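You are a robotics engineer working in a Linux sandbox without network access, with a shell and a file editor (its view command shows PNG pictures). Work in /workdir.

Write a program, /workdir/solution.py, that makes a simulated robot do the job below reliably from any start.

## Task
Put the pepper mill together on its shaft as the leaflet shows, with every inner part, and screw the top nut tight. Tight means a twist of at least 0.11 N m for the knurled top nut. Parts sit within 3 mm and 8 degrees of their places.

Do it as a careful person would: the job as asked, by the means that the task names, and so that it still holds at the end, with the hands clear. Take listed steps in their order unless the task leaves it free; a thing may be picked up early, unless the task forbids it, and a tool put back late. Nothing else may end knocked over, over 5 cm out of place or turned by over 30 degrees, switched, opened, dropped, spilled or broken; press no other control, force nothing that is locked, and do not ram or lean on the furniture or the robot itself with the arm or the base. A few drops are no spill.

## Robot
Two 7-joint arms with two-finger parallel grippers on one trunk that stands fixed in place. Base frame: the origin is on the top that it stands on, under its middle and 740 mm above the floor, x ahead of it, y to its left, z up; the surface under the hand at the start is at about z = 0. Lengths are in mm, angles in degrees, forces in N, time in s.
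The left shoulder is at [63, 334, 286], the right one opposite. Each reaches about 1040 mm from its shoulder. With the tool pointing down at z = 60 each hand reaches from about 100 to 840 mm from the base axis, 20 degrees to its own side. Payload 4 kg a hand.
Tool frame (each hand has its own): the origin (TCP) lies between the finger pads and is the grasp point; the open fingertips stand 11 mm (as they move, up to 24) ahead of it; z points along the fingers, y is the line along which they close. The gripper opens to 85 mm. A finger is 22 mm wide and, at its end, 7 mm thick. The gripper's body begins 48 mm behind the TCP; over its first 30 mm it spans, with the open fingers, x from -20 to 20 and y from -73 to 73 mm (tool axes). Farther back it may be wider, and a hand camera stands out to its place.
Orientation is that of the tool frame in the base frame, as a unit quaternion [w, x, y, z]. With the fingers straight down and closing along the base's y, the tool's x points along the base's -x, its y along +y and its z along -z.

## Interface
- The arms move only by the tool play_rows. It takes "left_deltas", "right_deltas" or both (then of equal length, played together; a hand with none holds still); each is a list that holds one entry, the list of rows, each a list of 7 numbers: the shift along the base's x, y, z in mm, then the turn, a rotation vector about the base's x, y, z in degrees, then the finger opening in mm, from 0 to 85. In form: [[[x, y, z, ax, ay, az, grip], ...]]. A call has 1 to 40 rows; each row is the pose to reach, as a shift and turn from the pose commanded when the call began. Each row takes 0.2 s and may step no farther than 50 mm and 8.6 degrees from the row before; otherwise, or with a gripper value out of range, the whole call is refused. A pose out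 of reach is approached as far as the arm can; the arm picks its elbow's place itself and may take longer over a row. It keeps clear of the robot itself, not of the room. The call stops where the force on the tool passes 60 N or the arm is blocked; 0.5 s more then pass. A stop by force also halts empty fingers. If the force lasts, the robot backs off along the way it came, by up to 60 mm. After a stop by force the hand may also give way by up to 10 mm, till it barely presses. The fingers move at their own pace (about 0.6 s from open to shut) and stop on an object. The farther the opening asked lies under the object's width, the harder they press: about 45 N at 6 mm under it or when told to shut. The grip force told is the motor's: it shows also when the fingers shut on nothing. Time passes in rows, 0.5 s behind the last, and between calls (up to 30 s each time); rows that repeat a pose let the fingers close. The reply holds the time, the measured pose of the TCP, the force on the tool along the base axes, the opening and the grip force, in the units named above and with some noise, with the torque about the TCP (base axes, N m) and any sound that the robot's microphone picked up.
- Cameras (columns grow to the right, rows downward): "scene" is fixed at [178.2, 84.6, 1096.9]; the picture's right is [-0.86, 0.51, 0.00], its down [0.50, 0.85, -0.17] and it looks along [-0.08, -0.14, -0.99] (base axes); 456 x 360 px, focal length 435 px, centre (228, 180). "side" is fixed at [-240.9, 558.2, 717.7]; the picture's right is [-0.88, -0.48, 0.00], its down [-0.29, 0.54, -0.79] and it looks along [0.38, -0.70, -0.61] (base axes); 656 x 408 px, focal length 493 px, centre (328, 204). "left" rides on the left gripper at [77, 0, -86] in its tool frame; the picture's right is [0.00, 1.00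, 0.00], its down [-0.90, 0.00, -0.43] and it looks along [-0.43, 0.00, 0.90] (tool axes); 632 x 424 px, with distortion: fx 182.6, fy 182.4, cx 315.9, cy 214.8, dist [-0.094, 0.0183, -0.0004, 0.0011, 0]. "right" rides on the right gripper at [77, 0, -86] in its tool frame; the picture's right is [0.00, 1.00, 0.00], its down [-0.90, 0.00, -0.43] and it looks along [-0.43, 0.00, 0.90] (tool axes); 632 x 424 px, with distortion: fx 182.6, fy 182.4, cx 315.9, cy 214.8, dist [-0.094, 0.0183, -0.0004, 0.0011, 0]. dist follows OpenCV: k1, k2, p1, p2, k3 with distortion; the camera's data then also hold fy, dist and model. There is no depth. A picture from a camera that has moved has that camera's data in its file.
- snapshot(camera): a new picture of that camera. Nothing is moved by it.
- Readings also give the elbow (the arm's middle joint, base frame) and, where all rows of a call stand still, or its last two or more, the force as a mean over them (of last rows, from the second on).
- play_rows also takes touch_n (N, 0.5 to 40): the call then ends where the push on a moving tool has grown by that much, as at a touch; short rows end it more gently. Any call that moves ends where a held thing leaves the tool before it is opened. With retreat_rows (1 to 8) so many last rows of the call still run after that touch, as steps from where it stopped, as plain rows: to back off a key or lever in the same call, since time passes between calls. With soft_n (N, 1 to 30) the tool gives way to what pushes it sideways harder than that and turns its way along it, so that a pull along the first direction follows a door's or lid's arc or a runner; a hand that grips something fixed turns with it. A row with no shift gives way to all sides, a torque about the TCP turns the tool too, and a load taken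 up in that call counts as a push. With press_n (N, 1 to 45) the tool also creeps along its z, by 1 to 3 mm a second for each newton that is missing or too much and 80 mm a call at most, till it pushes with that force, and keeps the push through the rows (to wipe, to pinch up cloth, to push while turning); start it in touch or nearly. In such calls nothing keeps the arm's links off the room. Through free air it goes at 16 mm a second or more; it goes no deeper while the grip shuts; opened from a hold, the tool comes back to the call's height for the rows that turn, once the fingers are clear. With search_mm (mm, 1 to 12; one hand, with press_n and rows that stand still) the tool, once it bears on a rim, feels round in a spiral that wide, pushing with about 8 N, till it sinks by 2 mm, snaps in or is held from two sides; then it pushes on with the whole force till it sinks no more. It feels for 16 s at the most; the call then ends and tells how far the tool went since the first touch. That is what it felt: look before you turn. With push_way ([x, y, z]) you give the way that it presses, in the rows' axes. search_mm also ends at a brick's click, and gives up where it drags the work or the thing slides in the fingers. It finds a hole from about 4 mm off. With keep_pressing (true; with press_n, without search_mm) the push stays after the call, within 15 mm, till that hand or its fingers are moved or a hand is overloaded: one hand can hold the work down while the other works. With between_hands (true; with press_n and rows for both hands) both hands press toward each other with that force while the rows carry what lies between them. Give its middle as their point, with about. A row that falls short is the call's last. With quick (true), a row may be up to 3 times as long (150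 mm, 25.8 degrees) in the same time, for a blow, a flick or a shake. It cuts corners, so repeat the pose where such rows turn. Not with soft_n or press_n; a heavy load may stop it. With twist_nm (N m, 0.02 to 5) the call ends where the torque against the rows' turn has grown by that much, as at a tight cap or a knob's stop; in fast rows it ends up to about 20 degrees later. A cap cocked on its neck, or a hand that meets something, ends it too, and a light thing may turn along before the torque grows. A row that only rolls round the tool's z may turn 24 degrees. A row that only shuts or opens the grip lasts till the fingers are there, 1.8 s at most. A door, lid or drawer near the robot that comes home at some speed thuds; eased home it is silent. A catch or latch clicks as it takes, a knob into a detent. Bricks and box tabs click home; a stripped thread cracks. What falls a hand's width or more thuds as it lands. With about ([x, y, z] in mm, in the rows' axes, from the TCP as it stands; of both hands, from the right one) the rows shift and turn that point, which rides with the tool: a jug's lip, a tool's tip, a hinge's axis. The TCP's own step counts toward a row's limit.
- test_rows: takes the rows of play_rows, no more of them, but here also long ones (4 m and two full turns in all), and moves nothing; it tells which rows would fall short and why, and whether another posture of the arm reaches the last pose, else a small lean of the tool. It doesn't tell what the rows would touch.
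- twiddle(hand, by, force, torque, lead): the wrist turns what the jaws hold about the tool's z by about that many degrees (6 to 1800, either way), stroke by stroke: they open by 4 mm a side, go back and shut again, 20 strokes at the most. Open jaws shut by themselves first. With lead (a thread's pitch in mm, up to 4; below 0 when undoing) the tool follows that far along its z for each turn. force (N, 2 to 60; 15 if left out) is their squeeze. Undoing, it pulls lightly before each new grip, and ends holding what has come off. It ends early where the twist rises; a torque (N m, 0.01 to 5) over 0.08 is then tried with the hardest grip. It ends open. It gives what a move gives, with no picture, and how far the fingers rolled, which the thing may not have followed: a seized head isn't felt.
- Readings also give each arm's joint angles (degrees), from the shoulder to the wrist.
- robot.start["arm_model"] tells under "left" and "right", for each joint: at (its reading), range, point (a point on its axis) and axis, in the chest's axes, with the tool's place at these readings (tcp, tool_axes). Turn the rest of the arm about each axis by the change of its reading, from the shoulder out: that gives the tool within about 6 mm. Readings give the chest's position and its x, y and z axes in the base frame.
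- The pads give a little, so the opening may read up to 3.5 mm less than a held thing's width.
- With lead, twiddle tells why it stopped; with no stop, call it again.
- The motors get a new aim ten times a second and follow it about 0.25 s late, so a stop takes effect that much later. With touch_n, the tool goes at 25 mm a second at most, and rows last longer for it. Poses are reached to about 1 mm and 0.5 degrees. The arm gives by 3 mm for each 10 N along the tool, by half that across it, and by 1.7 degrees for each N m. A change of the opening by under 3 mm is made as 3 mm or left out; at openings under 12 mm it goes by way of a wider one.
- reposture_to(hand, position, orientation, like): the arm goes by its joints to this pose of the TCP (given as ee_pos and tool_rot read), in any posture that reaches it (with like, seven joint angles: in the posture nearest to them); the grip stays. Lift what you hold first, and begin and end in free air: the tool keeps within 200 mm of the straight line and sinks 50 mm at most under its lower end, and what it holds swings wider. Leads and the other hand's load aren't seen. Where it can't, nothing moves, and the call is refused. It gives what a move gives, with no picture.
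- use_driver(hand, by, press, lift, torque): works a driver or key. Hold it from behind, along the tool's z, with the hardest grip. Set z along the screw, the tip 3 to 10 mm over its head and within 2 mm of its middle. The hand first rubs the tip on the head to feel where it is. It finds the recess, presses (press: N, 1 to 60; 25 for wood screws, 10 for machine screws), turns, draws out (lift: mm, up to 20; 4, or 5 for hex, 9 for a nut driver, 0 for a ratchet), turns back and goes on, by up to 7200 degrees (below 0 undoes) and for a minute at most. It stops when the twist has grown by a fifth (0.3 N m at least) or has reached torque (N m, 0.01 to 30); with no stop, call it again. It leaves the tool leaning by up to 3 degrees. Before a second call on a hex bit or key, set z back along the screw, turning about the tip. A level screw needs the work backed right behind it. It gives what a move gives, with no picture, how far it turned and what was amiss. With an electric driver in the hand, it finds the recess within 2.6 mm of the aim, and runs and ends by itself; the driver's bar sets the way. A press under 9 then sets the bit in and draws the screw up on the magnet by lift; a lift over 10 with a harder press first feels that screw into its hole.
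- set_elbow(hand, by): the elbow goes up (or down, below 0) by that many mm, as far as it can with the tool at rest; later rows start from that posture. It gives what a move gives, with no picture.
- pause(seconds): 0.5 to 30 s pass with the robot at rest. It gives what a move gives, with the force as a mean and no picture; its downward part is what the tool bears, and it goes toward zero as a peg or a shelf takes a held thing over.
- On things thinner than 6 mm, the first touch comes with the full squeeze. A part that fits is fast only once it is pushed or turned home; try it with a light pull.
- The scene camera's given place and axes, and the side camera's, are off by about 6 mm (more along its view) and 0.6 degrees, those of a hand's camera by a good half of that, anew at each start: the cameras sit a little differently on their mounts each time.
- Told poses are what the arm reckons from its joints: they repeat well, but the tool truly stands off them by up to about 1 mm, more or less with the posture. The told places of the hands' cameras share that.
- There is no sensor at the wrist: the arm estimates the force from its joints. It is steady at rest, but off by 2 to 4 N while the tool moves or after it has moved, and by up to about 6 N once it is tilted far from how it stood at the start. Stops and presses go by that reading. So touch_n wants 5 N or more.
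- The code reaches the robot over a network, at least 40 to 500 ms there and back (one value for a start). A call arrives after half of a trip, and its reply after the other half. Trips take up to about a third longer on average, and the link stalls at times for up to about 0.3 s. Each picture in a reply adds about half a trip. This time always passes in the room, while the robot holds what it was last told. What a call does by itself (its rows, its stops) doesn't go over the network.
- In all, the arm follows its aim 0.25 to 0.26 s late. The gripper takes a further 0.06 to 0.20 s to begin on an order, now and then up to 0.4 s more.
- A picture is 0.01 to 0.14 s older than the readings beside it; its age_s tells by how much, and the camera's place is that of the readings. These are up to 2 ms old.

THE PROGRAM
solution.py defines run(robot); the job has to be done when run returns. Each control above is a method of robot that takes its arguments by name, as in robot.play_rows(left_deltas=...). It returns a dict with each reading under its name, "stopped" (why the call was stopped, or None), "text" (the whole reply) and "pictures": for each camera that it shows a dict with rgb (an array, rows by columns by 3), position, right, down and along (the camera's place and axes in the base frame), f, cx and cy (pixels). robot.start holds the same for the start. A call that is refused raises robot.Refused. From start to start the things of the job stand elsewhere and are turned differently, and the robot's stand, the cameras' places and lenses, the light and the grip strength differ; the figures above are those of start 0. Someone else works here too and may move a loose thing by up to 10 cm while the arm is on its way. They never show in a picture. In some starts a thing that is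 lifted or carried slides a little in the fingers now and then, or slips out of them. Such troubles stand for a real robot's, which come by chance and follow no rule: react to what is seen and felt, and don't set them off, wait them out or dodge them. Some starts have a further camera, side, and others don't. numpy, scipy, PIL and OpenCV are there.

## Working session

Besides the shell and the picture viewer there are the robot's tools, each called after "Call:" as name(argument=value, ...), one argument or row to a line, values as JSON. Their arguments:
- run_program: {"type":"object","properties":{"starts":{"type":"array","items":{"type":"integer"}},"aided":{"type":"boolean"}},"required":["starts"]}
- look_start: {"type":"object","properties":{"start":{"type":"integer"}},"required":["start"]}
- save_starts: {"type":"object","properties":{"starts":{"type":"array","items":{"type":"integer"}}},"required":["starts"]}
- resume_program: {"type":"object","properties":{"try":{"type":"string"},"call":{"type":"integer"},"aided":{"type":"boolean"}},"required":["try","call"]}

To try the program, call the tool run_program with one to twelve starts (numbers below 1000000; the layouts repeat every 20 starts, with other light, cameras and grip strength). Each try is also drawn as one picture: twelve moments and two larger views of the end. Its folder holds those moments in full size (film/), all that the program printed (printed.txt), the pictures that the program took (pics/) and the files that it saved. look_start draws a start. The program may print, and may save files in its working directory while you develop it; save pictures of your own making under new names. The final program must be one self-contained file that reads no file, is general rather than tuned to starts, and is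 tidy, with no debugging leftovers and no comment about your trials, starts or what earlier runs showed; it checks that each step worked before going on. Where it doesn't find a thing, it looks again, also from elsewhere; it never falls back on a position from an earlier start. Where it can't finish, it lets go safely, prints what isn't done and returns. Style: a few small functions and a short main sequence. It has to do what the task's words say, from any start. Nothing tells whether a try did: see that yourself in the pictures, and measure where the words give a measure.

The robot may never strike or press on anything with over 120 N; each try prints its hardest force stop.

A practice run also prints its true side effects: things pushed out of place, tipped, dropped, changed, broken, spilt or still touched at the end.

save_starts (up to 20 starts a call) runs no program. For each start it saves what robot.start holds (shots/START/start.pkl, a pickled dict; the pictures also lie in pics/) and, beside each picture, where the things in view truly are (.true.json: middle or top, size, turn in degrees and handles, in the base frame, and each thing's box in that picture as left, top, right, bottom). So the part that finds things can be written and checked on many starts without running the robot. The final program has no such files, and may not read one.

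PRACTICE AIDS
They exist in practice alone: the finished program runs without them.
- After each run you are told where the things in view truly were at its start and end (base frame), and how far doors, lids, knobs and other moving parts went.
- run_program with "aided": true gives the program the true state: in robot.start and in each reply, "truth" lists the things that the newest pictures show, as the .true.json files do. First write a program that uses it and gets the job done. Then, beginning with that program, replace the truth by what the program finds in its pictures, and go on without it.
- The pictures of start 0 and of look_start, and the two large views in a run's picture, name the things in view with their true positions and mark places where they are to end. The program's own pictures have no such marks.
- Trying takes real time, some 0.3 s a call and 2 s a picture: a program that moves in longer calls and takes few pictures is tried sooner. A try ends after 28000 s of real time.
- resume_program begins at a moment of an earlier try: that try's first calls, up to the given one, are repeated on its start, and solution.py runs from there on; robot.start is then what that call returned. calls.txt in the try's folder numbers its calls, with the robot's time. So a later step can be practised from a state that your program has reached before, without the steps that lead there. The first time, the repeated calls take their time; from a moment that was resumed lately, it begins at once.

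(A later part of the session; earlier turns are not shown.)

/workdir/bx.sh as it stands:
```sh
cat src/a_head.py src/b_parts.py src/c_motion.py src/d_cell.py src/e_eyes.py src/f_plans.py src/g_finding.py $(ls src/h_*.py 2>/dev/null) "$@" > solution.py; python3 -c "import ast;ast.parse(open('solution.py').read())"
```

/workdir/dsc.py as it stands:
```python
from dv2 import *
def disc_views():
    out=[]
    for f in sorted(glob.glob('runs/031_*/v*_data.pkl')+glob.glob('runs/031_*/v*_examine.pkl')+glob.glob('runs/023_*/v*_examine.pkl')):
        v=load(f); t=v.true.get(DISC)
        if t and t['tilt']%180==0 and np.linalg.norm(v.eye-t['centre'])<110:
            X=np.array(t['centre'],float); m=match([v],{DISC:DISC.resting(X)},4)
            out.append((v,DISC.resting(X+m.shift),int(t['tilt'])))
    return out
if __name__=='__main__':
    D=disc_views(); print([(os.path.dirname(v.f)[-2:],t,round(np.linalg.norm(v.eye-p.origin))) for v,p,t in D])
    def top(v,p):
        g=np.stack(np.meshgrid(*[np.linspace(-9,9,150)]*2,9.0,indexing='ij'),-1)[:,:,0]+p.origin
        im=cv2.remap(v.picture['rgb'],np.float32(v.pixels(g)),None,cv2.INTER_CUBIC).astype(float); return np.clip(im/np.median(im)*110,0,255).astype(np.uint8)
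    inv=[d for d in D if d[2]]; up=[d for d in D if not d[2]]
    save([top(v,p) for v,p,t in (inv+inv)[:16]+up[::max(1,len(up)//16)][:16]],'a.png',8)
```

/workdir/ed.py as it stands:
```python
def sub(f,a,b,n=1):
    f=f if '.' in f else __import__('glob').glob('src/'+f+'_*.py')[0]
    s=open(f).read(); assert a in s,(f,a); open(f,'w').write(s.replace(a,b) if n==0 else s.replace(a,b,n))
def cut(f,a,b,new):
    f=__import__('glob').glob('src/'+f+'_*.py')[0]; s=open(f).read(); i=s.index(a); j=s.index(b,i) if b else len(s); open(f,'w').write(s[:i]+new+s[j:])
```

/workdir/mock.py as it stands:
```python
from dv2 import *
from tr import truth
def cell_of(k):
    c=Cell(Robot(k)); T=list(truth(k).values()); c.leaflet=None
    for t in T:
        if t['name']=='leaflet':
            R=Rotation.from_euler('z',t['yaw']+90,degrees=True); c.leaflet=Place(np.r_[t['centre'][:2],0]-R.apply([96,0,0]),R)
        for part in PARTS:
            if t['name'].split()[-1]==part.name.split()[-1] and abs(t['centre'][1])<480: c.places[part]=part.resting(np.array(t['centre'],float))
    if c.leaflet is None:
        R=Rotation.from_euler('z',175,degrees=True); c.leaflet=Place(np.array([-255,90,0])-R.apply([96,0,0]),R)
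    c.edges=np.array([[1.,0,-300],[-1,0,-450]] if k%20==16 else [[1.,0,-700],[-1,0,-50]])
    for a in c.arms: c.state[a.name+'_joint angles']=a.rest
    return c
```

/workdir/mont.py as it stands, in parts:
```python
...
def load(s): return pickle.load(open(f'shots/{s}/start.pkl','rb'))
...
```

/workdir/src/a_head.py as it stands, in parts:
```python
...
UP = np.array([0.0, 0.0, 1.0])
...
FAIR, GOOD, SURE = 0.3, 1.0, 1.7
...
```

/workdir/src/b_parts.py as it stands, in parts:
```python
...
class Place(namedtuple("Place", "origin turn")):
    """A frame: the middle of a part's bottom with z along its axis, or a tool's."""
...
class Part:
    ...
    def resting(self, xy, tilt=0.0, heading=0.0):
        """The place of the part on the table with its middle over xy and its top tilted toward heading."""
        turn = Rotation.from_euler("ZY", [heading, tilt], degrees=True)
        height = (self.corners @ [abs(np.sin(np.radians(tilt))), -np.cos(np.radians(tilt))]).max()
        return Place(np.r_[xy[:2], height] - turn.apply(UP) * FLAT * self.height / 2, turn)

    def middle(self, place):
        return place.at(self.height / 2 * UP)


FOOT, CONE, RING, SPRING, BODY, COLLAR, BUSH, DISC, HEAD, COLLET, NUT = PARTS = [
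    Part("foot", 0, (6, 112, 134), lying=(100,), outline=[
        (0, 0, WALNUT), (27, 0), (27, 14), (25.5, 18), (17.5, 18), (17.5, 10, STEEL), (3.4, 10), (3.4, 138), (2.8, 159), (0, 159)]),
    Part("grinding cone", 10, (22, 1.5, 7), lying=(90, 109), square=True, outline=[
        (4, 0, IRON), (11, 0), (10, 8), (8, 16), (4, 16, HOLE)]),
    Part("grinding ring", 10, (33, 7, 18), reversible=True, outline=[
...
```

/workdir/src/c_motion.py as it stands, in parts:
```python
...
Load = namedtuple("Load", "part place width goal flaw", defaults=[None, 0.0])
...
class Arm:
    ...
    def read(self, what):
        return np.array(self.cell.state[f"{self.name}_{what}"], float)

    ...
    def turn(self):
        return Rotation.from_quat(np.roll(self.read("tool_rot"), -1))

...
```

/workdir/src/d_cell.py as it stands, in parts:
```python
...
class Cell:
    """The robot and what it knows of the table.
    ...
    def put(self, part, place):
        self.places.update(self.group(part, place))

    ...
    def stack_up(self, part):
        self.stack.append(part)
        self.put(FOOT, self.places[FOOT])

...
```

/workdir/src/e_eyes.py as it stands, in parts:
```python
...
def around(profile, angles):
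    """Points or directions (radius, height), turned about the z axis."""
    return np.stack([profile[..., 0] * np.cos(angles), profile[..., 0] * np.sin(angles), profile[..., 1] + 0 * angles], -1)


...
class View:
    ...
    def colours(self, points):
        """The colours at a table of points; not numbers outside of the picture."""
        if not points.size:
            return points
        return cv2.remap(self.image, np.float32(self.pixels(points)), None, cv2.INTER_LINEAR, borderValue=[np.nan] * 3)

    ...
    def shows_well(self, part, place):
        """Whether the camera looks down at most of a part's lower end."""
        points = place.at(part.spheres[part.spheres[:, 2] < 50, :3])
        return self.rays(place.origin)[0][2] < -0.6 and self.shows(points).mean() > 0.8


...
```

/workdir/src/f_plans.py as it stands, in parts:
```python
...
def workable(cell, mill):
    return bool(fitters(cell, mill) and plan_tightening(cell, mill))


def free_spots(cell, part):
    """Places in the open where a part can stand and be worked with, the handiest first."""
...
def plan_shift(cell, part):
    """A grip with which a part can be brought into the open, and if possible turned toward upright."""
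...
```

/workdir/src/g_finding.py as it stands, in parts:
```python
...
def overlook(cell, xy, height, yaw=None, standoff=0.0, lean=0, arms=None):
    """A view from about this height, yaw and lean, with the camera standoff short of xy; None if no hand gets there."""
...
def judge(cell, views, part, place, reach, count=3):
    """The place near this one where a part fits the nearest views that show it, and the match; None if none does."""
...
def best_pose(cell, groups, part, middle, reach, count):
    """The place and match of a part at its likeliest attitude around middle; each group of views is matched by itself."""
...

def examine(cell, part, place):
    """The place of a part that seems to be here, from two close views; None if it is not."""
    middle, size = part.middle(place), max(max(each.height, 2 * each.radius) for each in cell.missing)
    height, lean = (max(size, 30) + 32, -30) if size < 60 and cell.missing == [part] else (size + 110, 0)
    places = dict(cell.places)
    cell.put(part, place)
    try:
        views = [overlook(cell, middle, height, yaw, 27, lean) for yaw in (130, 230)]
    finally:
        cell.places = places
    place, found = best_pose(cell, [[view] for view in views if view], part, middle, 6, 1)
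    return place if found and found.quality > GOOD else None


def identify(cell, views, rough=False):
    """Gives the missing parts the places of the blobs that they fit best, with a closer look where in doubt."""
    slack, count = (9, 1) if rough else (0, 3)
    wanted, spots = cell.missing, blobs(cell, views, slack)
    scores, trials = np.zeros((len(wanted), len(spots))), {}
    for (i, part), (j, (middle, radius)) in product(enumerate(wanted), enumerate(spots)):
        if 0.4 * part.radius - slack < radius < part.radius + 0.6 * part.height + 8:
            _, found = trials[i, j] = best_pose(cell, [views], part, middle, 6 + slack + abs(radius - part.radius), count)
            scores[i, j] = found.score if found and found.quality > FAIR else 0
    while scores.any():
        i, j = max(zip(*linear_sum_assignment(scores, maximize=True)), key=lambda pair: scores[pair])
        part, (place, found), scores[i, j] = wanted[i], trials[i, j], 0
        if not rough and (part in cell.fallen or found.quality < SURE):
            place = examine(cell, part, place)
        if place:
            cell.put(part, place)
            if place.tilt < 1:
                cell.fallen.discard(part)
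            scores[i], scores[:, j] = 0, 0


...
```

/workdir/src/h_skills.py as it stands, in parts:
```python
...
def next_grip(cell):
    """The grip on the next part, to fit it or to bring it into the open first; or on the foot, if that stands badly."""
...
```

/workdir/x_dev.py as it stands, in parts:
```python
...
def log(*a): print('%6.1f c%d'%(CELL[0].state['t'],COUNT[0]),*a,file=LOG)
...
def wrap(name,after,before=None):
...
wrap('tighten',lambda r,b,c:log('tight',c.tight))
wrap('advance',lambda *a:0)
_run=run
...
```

View /workdir/a.png

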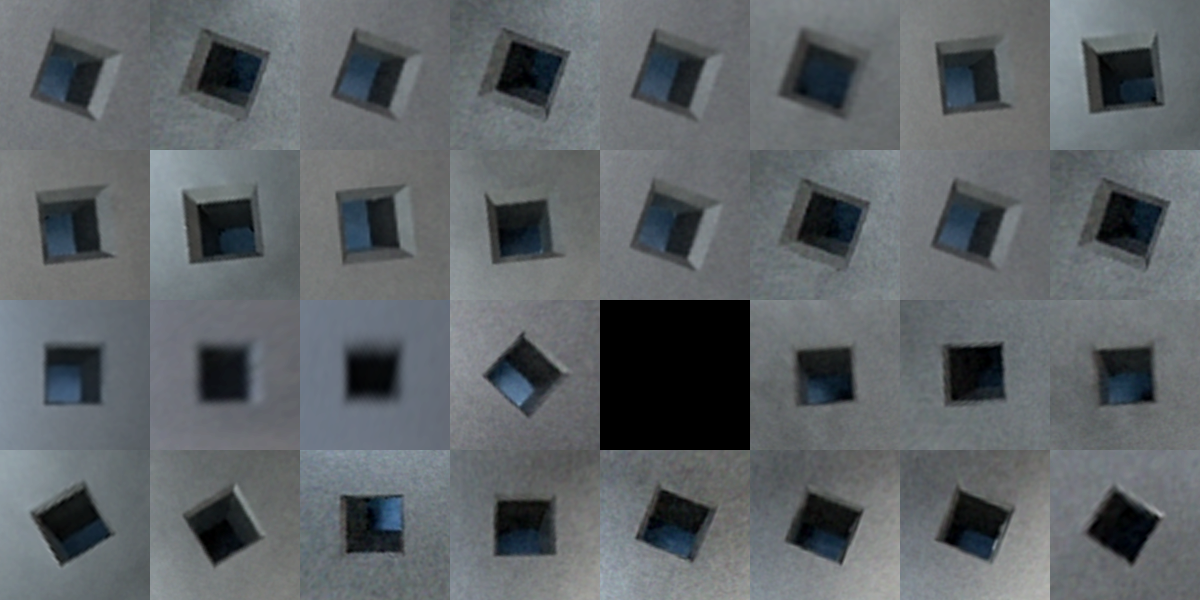

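```bash
cd /workdir && cat > t.py <<'E'
from dsc import *
D=[d for d in disc_views() if d[0].shows_well(DISC,d[1])]
def mouth(view,middle,thr,blur):
    offsets=np.stack(np.meshgrid(*[np.linspace(-8,8,81)]*2,0.0),-1)[:,:,0]
    light=cv2.GaussianBlur(view.colours(middle+offsets+DISC.height/2*UP)[...,2],None,blur)
    face=np.linalg.norm(offsets,axis=-1)>7
    plane=np.dstack([offsets[...,:2],np.ones_like(light)])
    light=light-plane@np.linalg.lstsq(plane[face],light[face],rcond=None)[0]
    mask=np.uint8((np.abs(light)>thr)&~face)
    mask=cv2.morphologyEx(mask,cv2.MORPH_OPEN,np.ones((3,3)))
    c=max(cv2.findContours(mask,cv2.RETR_EXTERNAL,cv2.CHAIN_APPROX_SIMPLE)[0],key=cv2.contourArea)
    return 0.2*np.mean(cv2.minAreaRect(c)[1])
for thr,blur in ((0.06,1),(0.08,1),(0.1,1),(0.13,1),(0.17,1)):
    r={0:[],180:[]}
    for v,p,t in D: r[t].append((round(mouth(v,DISC.middle(p),thr,blur),1),round(np.linalg.norm(v.eye-p.origin))))
    print(thr,blur,'up',sorted(x[0] for x in r[0])[::3],sorted(r[0])[-4:],'\n   inv',sorted(x[0] for x in r[180]))
E
python3 t.py | sed 's/np.float64//g; s/[()]//g'
```

```text
0.06 1 up [7.5, 7.9, 7.9, 8.0, 8.0, 8.1, 8.2, 8.3, 8.8, 9.3, 11.0, 11.8] [11.5, 69, 11.8, 68, 12.2, 65, 12.3, 66] 
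   inv [9.0, 9.0, 9.3, 9.4, 9.4, 9.5, 9.5, 9.5, 9.9, 10.0, 10.4, 10.7]
0.08 1 up [7.4, 7.7, 7.7, 7.7, 7.8, 7.8, 7.9, 8.0, 8.1, 8.3, 8.9, 10.7] [10.1, 66, 10.7, 69, 11.0, 66, 11.5, 65] 
   inv [8.8, 8.8, 8.9, 9.1, 9.3, 9.3, 9.3, 9.4, 9.4, 9.5, 9.6, 9.8]
0.1 1 up [7.2, 7.4, 7.6, 7.6, 7.7, 7.7, 7.7, 7.9, 8.0, 8.0, 8.4, 9.3] [8.9, 68, 9.3, 69, 10.4, 66, 11.1, 65] 
   inv [8.7, 8.7, 8.8, 8.8, 8.8, 8.9, 9.2, 9.2, 9.3, 9.4, 9.5, 9.5]
0.13 1 up [7.1, 7.3, 7.3, 7.5, 7.5, 7.6, 7.6, 7.7, 7.8, 7.9, 8.0, 8.2] [8.1, 78, 8.2, 68, 9.2, 65, 9.4, 66] 
   inv [8.3, 8.5, 8.5, 8.6, 8.6, 8.6, 8.7, 9.1, 9.1, 9.2, 9.2, 9.3]
0.17 1 up [7.0, 7.1, 7.2, 7.3, 7.4, 7.4, 7.4, 7.5, 7.6, 7.7, 7.8, 7.8] [7.8, 70, 7.8, 78, 8.1, 66, 8.3, 65] 
   inv [8.1, 8.2, 8.3, 8.3, 8.4, 8.4, 8.4, 8.9, 8.9, 9.0, 9.0, 9.1]
```

```bash
cd /workdir && cat > t.py <<'E'
from dsc import *
D=[d for d in disc_views() if d[0].shows_well(DISC,d[1])]
def mouth(view,middle,thr):
    halves=np.arange(2,6.1,0.1)
    out,along=around(np.array([1.0,0]),np.radians(np.arange(0,360,3.0)+np.array([[0],[90]])))
    points=middle+DISC.height/2*UP+out[:,None,None]*halves[:,None,None]+along[:,None,None]*np.linspace(-2.5,2.5,15)[:,None]
    light=view.colours(points.reshape(-1,15,3))[...,2].mean(1).reshape(4,30,-1)
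    slopes=np.abs(light[...,4:]-light[...,:-4])
    slopes=slopes[:,(slopes**2).sum((0,2)).argmax()]
    edges=(slopes[:,1:-1]>np.maximum(np.maximum(slopes[:,:-2],slopes[:,2:]),thr))
    return (edges*halves[3:-3]).max(1).sum()/2
for thr in (0.02,0.03,0.04,0.05,0.07):
    r={0:[],180:[]}
    for v,p,t in D: r[t].append((round(mouth(v,DISC.middle(p),thr),1),round(np.linalg.norm(v.eye-p.origin))))
    print(thr,'up',sorted(x[0] for x in r[0])[::3],sorted(r[0])[-4:],'\n   inv',sorted(x[0] for x in r[180]))
E
python3 t.py | sed 's/np.float64//g; s/[()]//g'
```

```text
0.02 up [6.5, 6.8, 7.0, 7.1, 7.2, 7.5, 7.6, 7.8, 8.3, 8.5, 9.2, 9.7] [9.3, 69, 9.7, 66, 9.9, 62, 10.2, 65] 
   inv [8.1, 8.8, 8.9, 8.9, 8.9, 8.9, 8.9, 9.0, 9.0, 9.1, 9.2, 9.4]
0.03 up [6.5, 6.8, 6.8, 7.0, 7.0, 7.1, 7.1, 7.3, 7.4, 7.5, 7.5, 8.3] [8.2, 65, 8.3, 65, 8.4, 65, 9.1, 66] 
   inv [7.9, 7.9, 8.1, 8.8, 8.9, 8.9, 8.9, 8.9, 9.0, 9.0, 9.1, 9.4]
0.04 up [5.8, 6.6, 6.8, 6.9, 7.0, 7.0, 7.1, 7.2, 7.3, 7.3, 7.5, 7.5] [7.5, 68, 7.5, 77, 7.7, 65, 7.8, 65] 
   inv [7.2, 7.9, 7.9, 8.8, 8.9, 8.9, 8.9, 8.9, 8.9, 9.0, 9.0, 9.1]
0.05 up [5.8, 6.6, 6.8, 6.9, 7.0, 7.0, 7.0, 7.1, 7.2, 7.3, 7.4, 7.5] [7.5, 66, 7.5, 68, 7.5, 77, 7.7, 65] 
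   inv [7.2, 7.9, 7.9, 8.0, 8.8, 8.9, 8.9, 8.9, 8.9, 8.9, 9.0, 9.1]
0.07 up [5.8, 6.6, 6.8, 6.9, 7.0, 7.0, 7.0, 7.1, 7.2, 7.3, 7.3, 7.4] [7.4, 63, 7.4, 70, 7.5, 66, 7.5, 77] 
   inv [7.2, 7.9, 7.9, 8.0, 8.8, 8.9, 8.9, 8.9, 8.9, 8.9, 9.0, 9.1]
```

```bash
cd /workdir && python3 - <<'E'
from ed import *
sub('g','def examine(cell','''def mouth(view, middle):
    """How wide the square hole opens in the upper face of the drive disc; its underside has the wider lead-in."""
    halves, spread = np.arange(2, 6.1, 0.1), np.linspace(-2.5, 2.5, 15)
    out, along = around(np.array([1.0, 0.0]), np.radians(np.arange(0, 360, 3) + np.array([[0], [90]])))[:, :, None, None]
    points = middle + DISC.height / 2 * UP + out * halves[:, None, None] + along * spread[:, None]
    light = view.colours(points.reshape(-1, len(spread), 3))[..., 2].mean(1).reshape(4, -1, len(halves))
    slopes = np.nan_to_num(np.abs(light[..., 4:] - light[..., :-4]))
    sides = slopes[:, (slopes ** 2).sum((0, 2)).argmax()]
    edges = sides[:, 1:-1] > np.maximum(sides[:, :-2], sides[:, 2:]).clip(0.05)
    return (edges * halves[3:-3]).max(1).sum() / 2


def examine(cell''')
cut('g','''        views = [overlook(cell, middle, height, yaw, 27''','def identify','''        views = list(filter(None, (overlook(cell, middle, height, yaw, 27, lean) for yaw in (130, 230))))
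    finally:
        cell.places = places
    place, found = best_pose(cell, [[view] for view in views], part, middle, 6, 1)
    if not found or found.quality < GOOD:
        return None
    if part is DISC and part in cell.fallen and round(place.tilt) != 90:
        widths = [mouth(view, part.middle(judge(cell, [view], part, place, 3)[0])) for view in views if view.shows_well(part, place)]
        return part.resting(part.middle(place), 180 * (max(widths, default=0) > 8.1))
    return place


''')
sub('x_dev.py',"wrap('advance',lambda *a:0)",'''def checkpoint(c):
    N=lambda p:PARTS.index(p); P=lambda pl:pl and (pl.origin,pl.turn.as_quat())
    L=lambda l:l and (N(l.part),P(l.place),*l[2:])
    d=dict(model=c.state['arm_model'],leaflet=P(c.leaflet),edges=c.edges,places={N(p):P(q) for p,q in c.places.items()},stack=len(c.stack),seated=N(c.seated),jaws=c.jaws,surveyed=c.surveyed,
        fallen=[N(p) for p in c.fallen],trail=P(c.trail),random=c.random.bit_generator.state,arms=[(a.opening,L(a.load),a.mount,a.parked,a.came) for a in c.arms])
    CK[COUNT[0]]=d; pickle.dump(CK,open('ck.pkl','wb'))
CK={}
wrap('advance',lambda *a:0,checkpoint)
wrap('mouth',lambda r,b,v,m:log('  mouth %.1f'%r))''')
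E
cat > mkres.py <<'E'
# python3 mkres.py RUN CALL -> xr.py (restores the cell at that checkpoint); then sh bx.sh x_dev.py xr.py
import pickle,sys,base64
CK=pickle.load(open(f'runs/{sys.argv[1]}/ck.pkl','rb')); k=max(c for c in CK if c<=int(sys.argv[2])); print('resume at call',k)
open('xr.py','w').write('D=pickle.loads(__import__("base64").b64decode(%r))\n'%base64.b64encode(pickle.dumps(CK[k]))+'''
_init=Cell.__init__
def init(c,robot):
    robot.start['arm_model']=D['model']; _init(c,robot); CELL[0]=c
    P=lambda p:p and Place(p[0],Rotation.from_quat(p[1]))
    c.leaflet,c.edges,c.jaws,c.surveyed,c.trail=P(D['leaflet']),D['edges'],D['jaws'],D['surveyed'],P(D['trail'])
    c.places={PARTS[i]:P(p) for i,p in D['places'].items()}; c.stack=PARTS[:D['stack']]; c.seated=PARTS[D['seated']]; c.fallen={PARTS[i] for i in D['fallen']}
    c.random.bit_generator.state=D['random']
    for a,(op,l,m,pk,came) in zip(c.arms,D['arms']): a.opening,a.load,a.mount,a.parked,a.came=op,l and Load(PARTS[l[0]],P(l[1]),*l[2:]),m,pk,came
Cell.__init__=init
''')
E
cat > t.py <<'E'
from dsc import *
D=[d for d in disc_views() if d[0].shows_well(DISC,d[1])]
print([(t,round(float(mouth(v,DISC.middle(p))),1)) for v,p,t in D][5:28])
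E
python3 t.py; cat > plan20.py <<'E'
from mock import *
for k in map(int,sys.argv[1:]):
    c=cell_of(k); out=[]
    try:
        if not workable(c,c.mill):
            g=plan_shift(c,FOOT); s=free_spots(c,FOOT)[0]; c.put(FOOT,FOOT.resting(s)); out.append('FOOT%.0f'%g.way.score)
        for p in PARTS[1:]:
            if p in c.places:
                g=next_grip(c); out.append('%s%s%.0f'%(p.name.split()[-1][:5],'' if g.load.goal is None else '*',g.way.score))
            c.stack_up(p)
    except Trouble as e: out.append(str(e))
    print(k,*out,flush=True)
E
(python3 plan20.py 0 1 2 3 4 5 6 7 8 9 > p0.txt 2>&1 & python3 plan20.py 10 11 12 13 14 15 16 17 18 19 > p1.txt 2>&1; wait); cat p0.txt p1.txt
```

```text
[(0, 6.6), (180, 9.0), (180, 8.9), (180, 8.9), (180, 8.9), (180, 8.9), (180, 8.8), (0, 7.0), (0, 6.5), (0, 7.0), (0, 6.8), (0, 6.9), (0, 6.6), (0, 7.5), (0, 7.4), (0, 7.1), (0, 7.2), (180, 7.9), (180, 9.1), (180, 7.9), (180, 8.0), (180, 8.9), (180, 7.2)]
0 cone*24 ring16 body*19 colla*27 bush18 disc17 head*16 colle18 nut17
1 cone*19 ring19 sprin*16 body16 colla17 bush*23 disc17 head16 colle*18 nut17
2 FOOT20 cone23 ring17 sprin16 body16 colla*24 bush17 disc18 head*17 colle*30 nut17
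3 cone18 ring17 sprin*26 body16 colla*27 bush18 disc17 head*26 colle*32 nut17
4 cone23 ring16 sprin*17 body16 colla16 bush18 disc*29 head16 colle18 nut*26
5 cone18 ring17 sprin16 body15 colla17 bush17 disc*24 head*24 colle17 nut*24
6 cone18 ring16 body16 colla17 bush17 disc18 head*20 colle21 nut17
7 cone20 ring*17 sprin15 body16 colla16 bush18 disc21 head16 colle*25 nut17
8 cone*73 ring16 sprin16 body16 colla16 bush24 disc*17 head*16 colle20 nut*124
9 FOOT18 cone18 ring17 sprin16 body16 colla17 bush17 disc*25 head18 colle18 nut17
10 cone18 ring*17 sprin16 body15 colla*24 bush19 disc17 head16 colle17 nut*17
11 cone*31 ring19 body15 colla17 bush17 disc18 head17 colle*28 nut*24
12 cone27 ring16 sprin16 body*20 colla17 bush*17 disc17 head16 colle17 nut*24
13 cone18 ring16 sprin16 body16 colla*31 bush18 disc16 head18 colle18 nut*30
14 FOOT16 cone18 ring16 sprin*28 body15 colla17 bush17 disc17 head16 colle17 nut17
15 cone18 ring16 sprin16 body16 colla17 bush17 disc*29 head*22 colle18 nut19
16 cone*81 ring*26 body16 colla17 bush18 disc33 head18 colle*21 nut*26
17 FOOT17 cone18 ring16 sprin16 body14 colla*28 bush17 disc17 head15 colle18 nut17
18 cone18 ring16 sprin16 body16 colla20 bush*20 disc16 head*17 colle17 nut*28
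19 cone*32 ring17 sprin16 body*40 colla17 bush*23 disc17 head16 colle25 nut26
```

```bash
cd /workdir && cat > t.py <<'E'
from dsc import *
D=[d for d in disc_views() if d[0].shows_well(DISC,d[1])]
src=open('src/g_finding.py').read(); i=src.index('def mouth'); j=src.index('def examine')
for thr in ('0.05','0.04'):
    exec(src[i:j].replace('.max(1).sum() / 2','.max(1)').replace('0.05',thr))
    R=[(t,np.sort(mouth(v,DISC.middle(p)))) for v,p,t in D]
    print('inv',[r.round(1).tolist() for t,r in R if t]); U=np.array([r for t,r in R if not t]); print('up',np.sort(U,0)[-5:].T)
E
python3 t.py
```

```text
inv [[4.3, 4.4, 4.5, 4.8], [4.4, 4.4, 4.5, 4.5], [4.2, 4.3, 4.5, 4.8], [4.3, 4.4, 4.4, 4.6], [4.2, 4.3, 4.5, 4.8], [4.2, 4.3, 4.5, 4.6], [2.6, 4.3, 4.4, 4.5], [4.2, 4.4, 4.7, 4.9], [2.7, 4.2, 4.4, 4.5], [2.8, 4.2, 4.3, 4.7], [4.3, 4.4, 4.5, 4.6], [2.7, 3.0, 4.3, 4.3]]
up [[3.6 3.6 3.7 3.7 3.7]
 [3.7 3.7 3.7 3.7 3.7]
 [3.8 3.8 3.9 3.9 4. ]
 [4.1 4.2 4.2 4.2 4.2]]
inv [[4.3, 4.4, 4.5, 4.8], [4.4, 4.4, 4.5, 4.5], [4.2, 4.3, 4.5, 4.8], [4.3, 4.4, 4.4, 4.6], [4.2, 4.3, 4.5, 4.8], [4.2, 4.3, 4.5, 4.6], [2.6, 4.3, 4.4, 4.5], [4.2, 4.4, 4.7, 4.9], [2.7, 4.2, 4.4, 4.5], [4.2, 4.3, 4.7, 4.8], [4.3, 4.4, 4.5, 4.6], [2.7, 3.0, 4.3, 4.3]]
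up [[3.6 3.6 3.7 3.7 3.7]
 [3.7 3.7 3.7 3.7 3.7]
 [3.8 3.9 3.9 4.  4.2]
 [4.1 4.2 4.2 4.2 4.4]]
```

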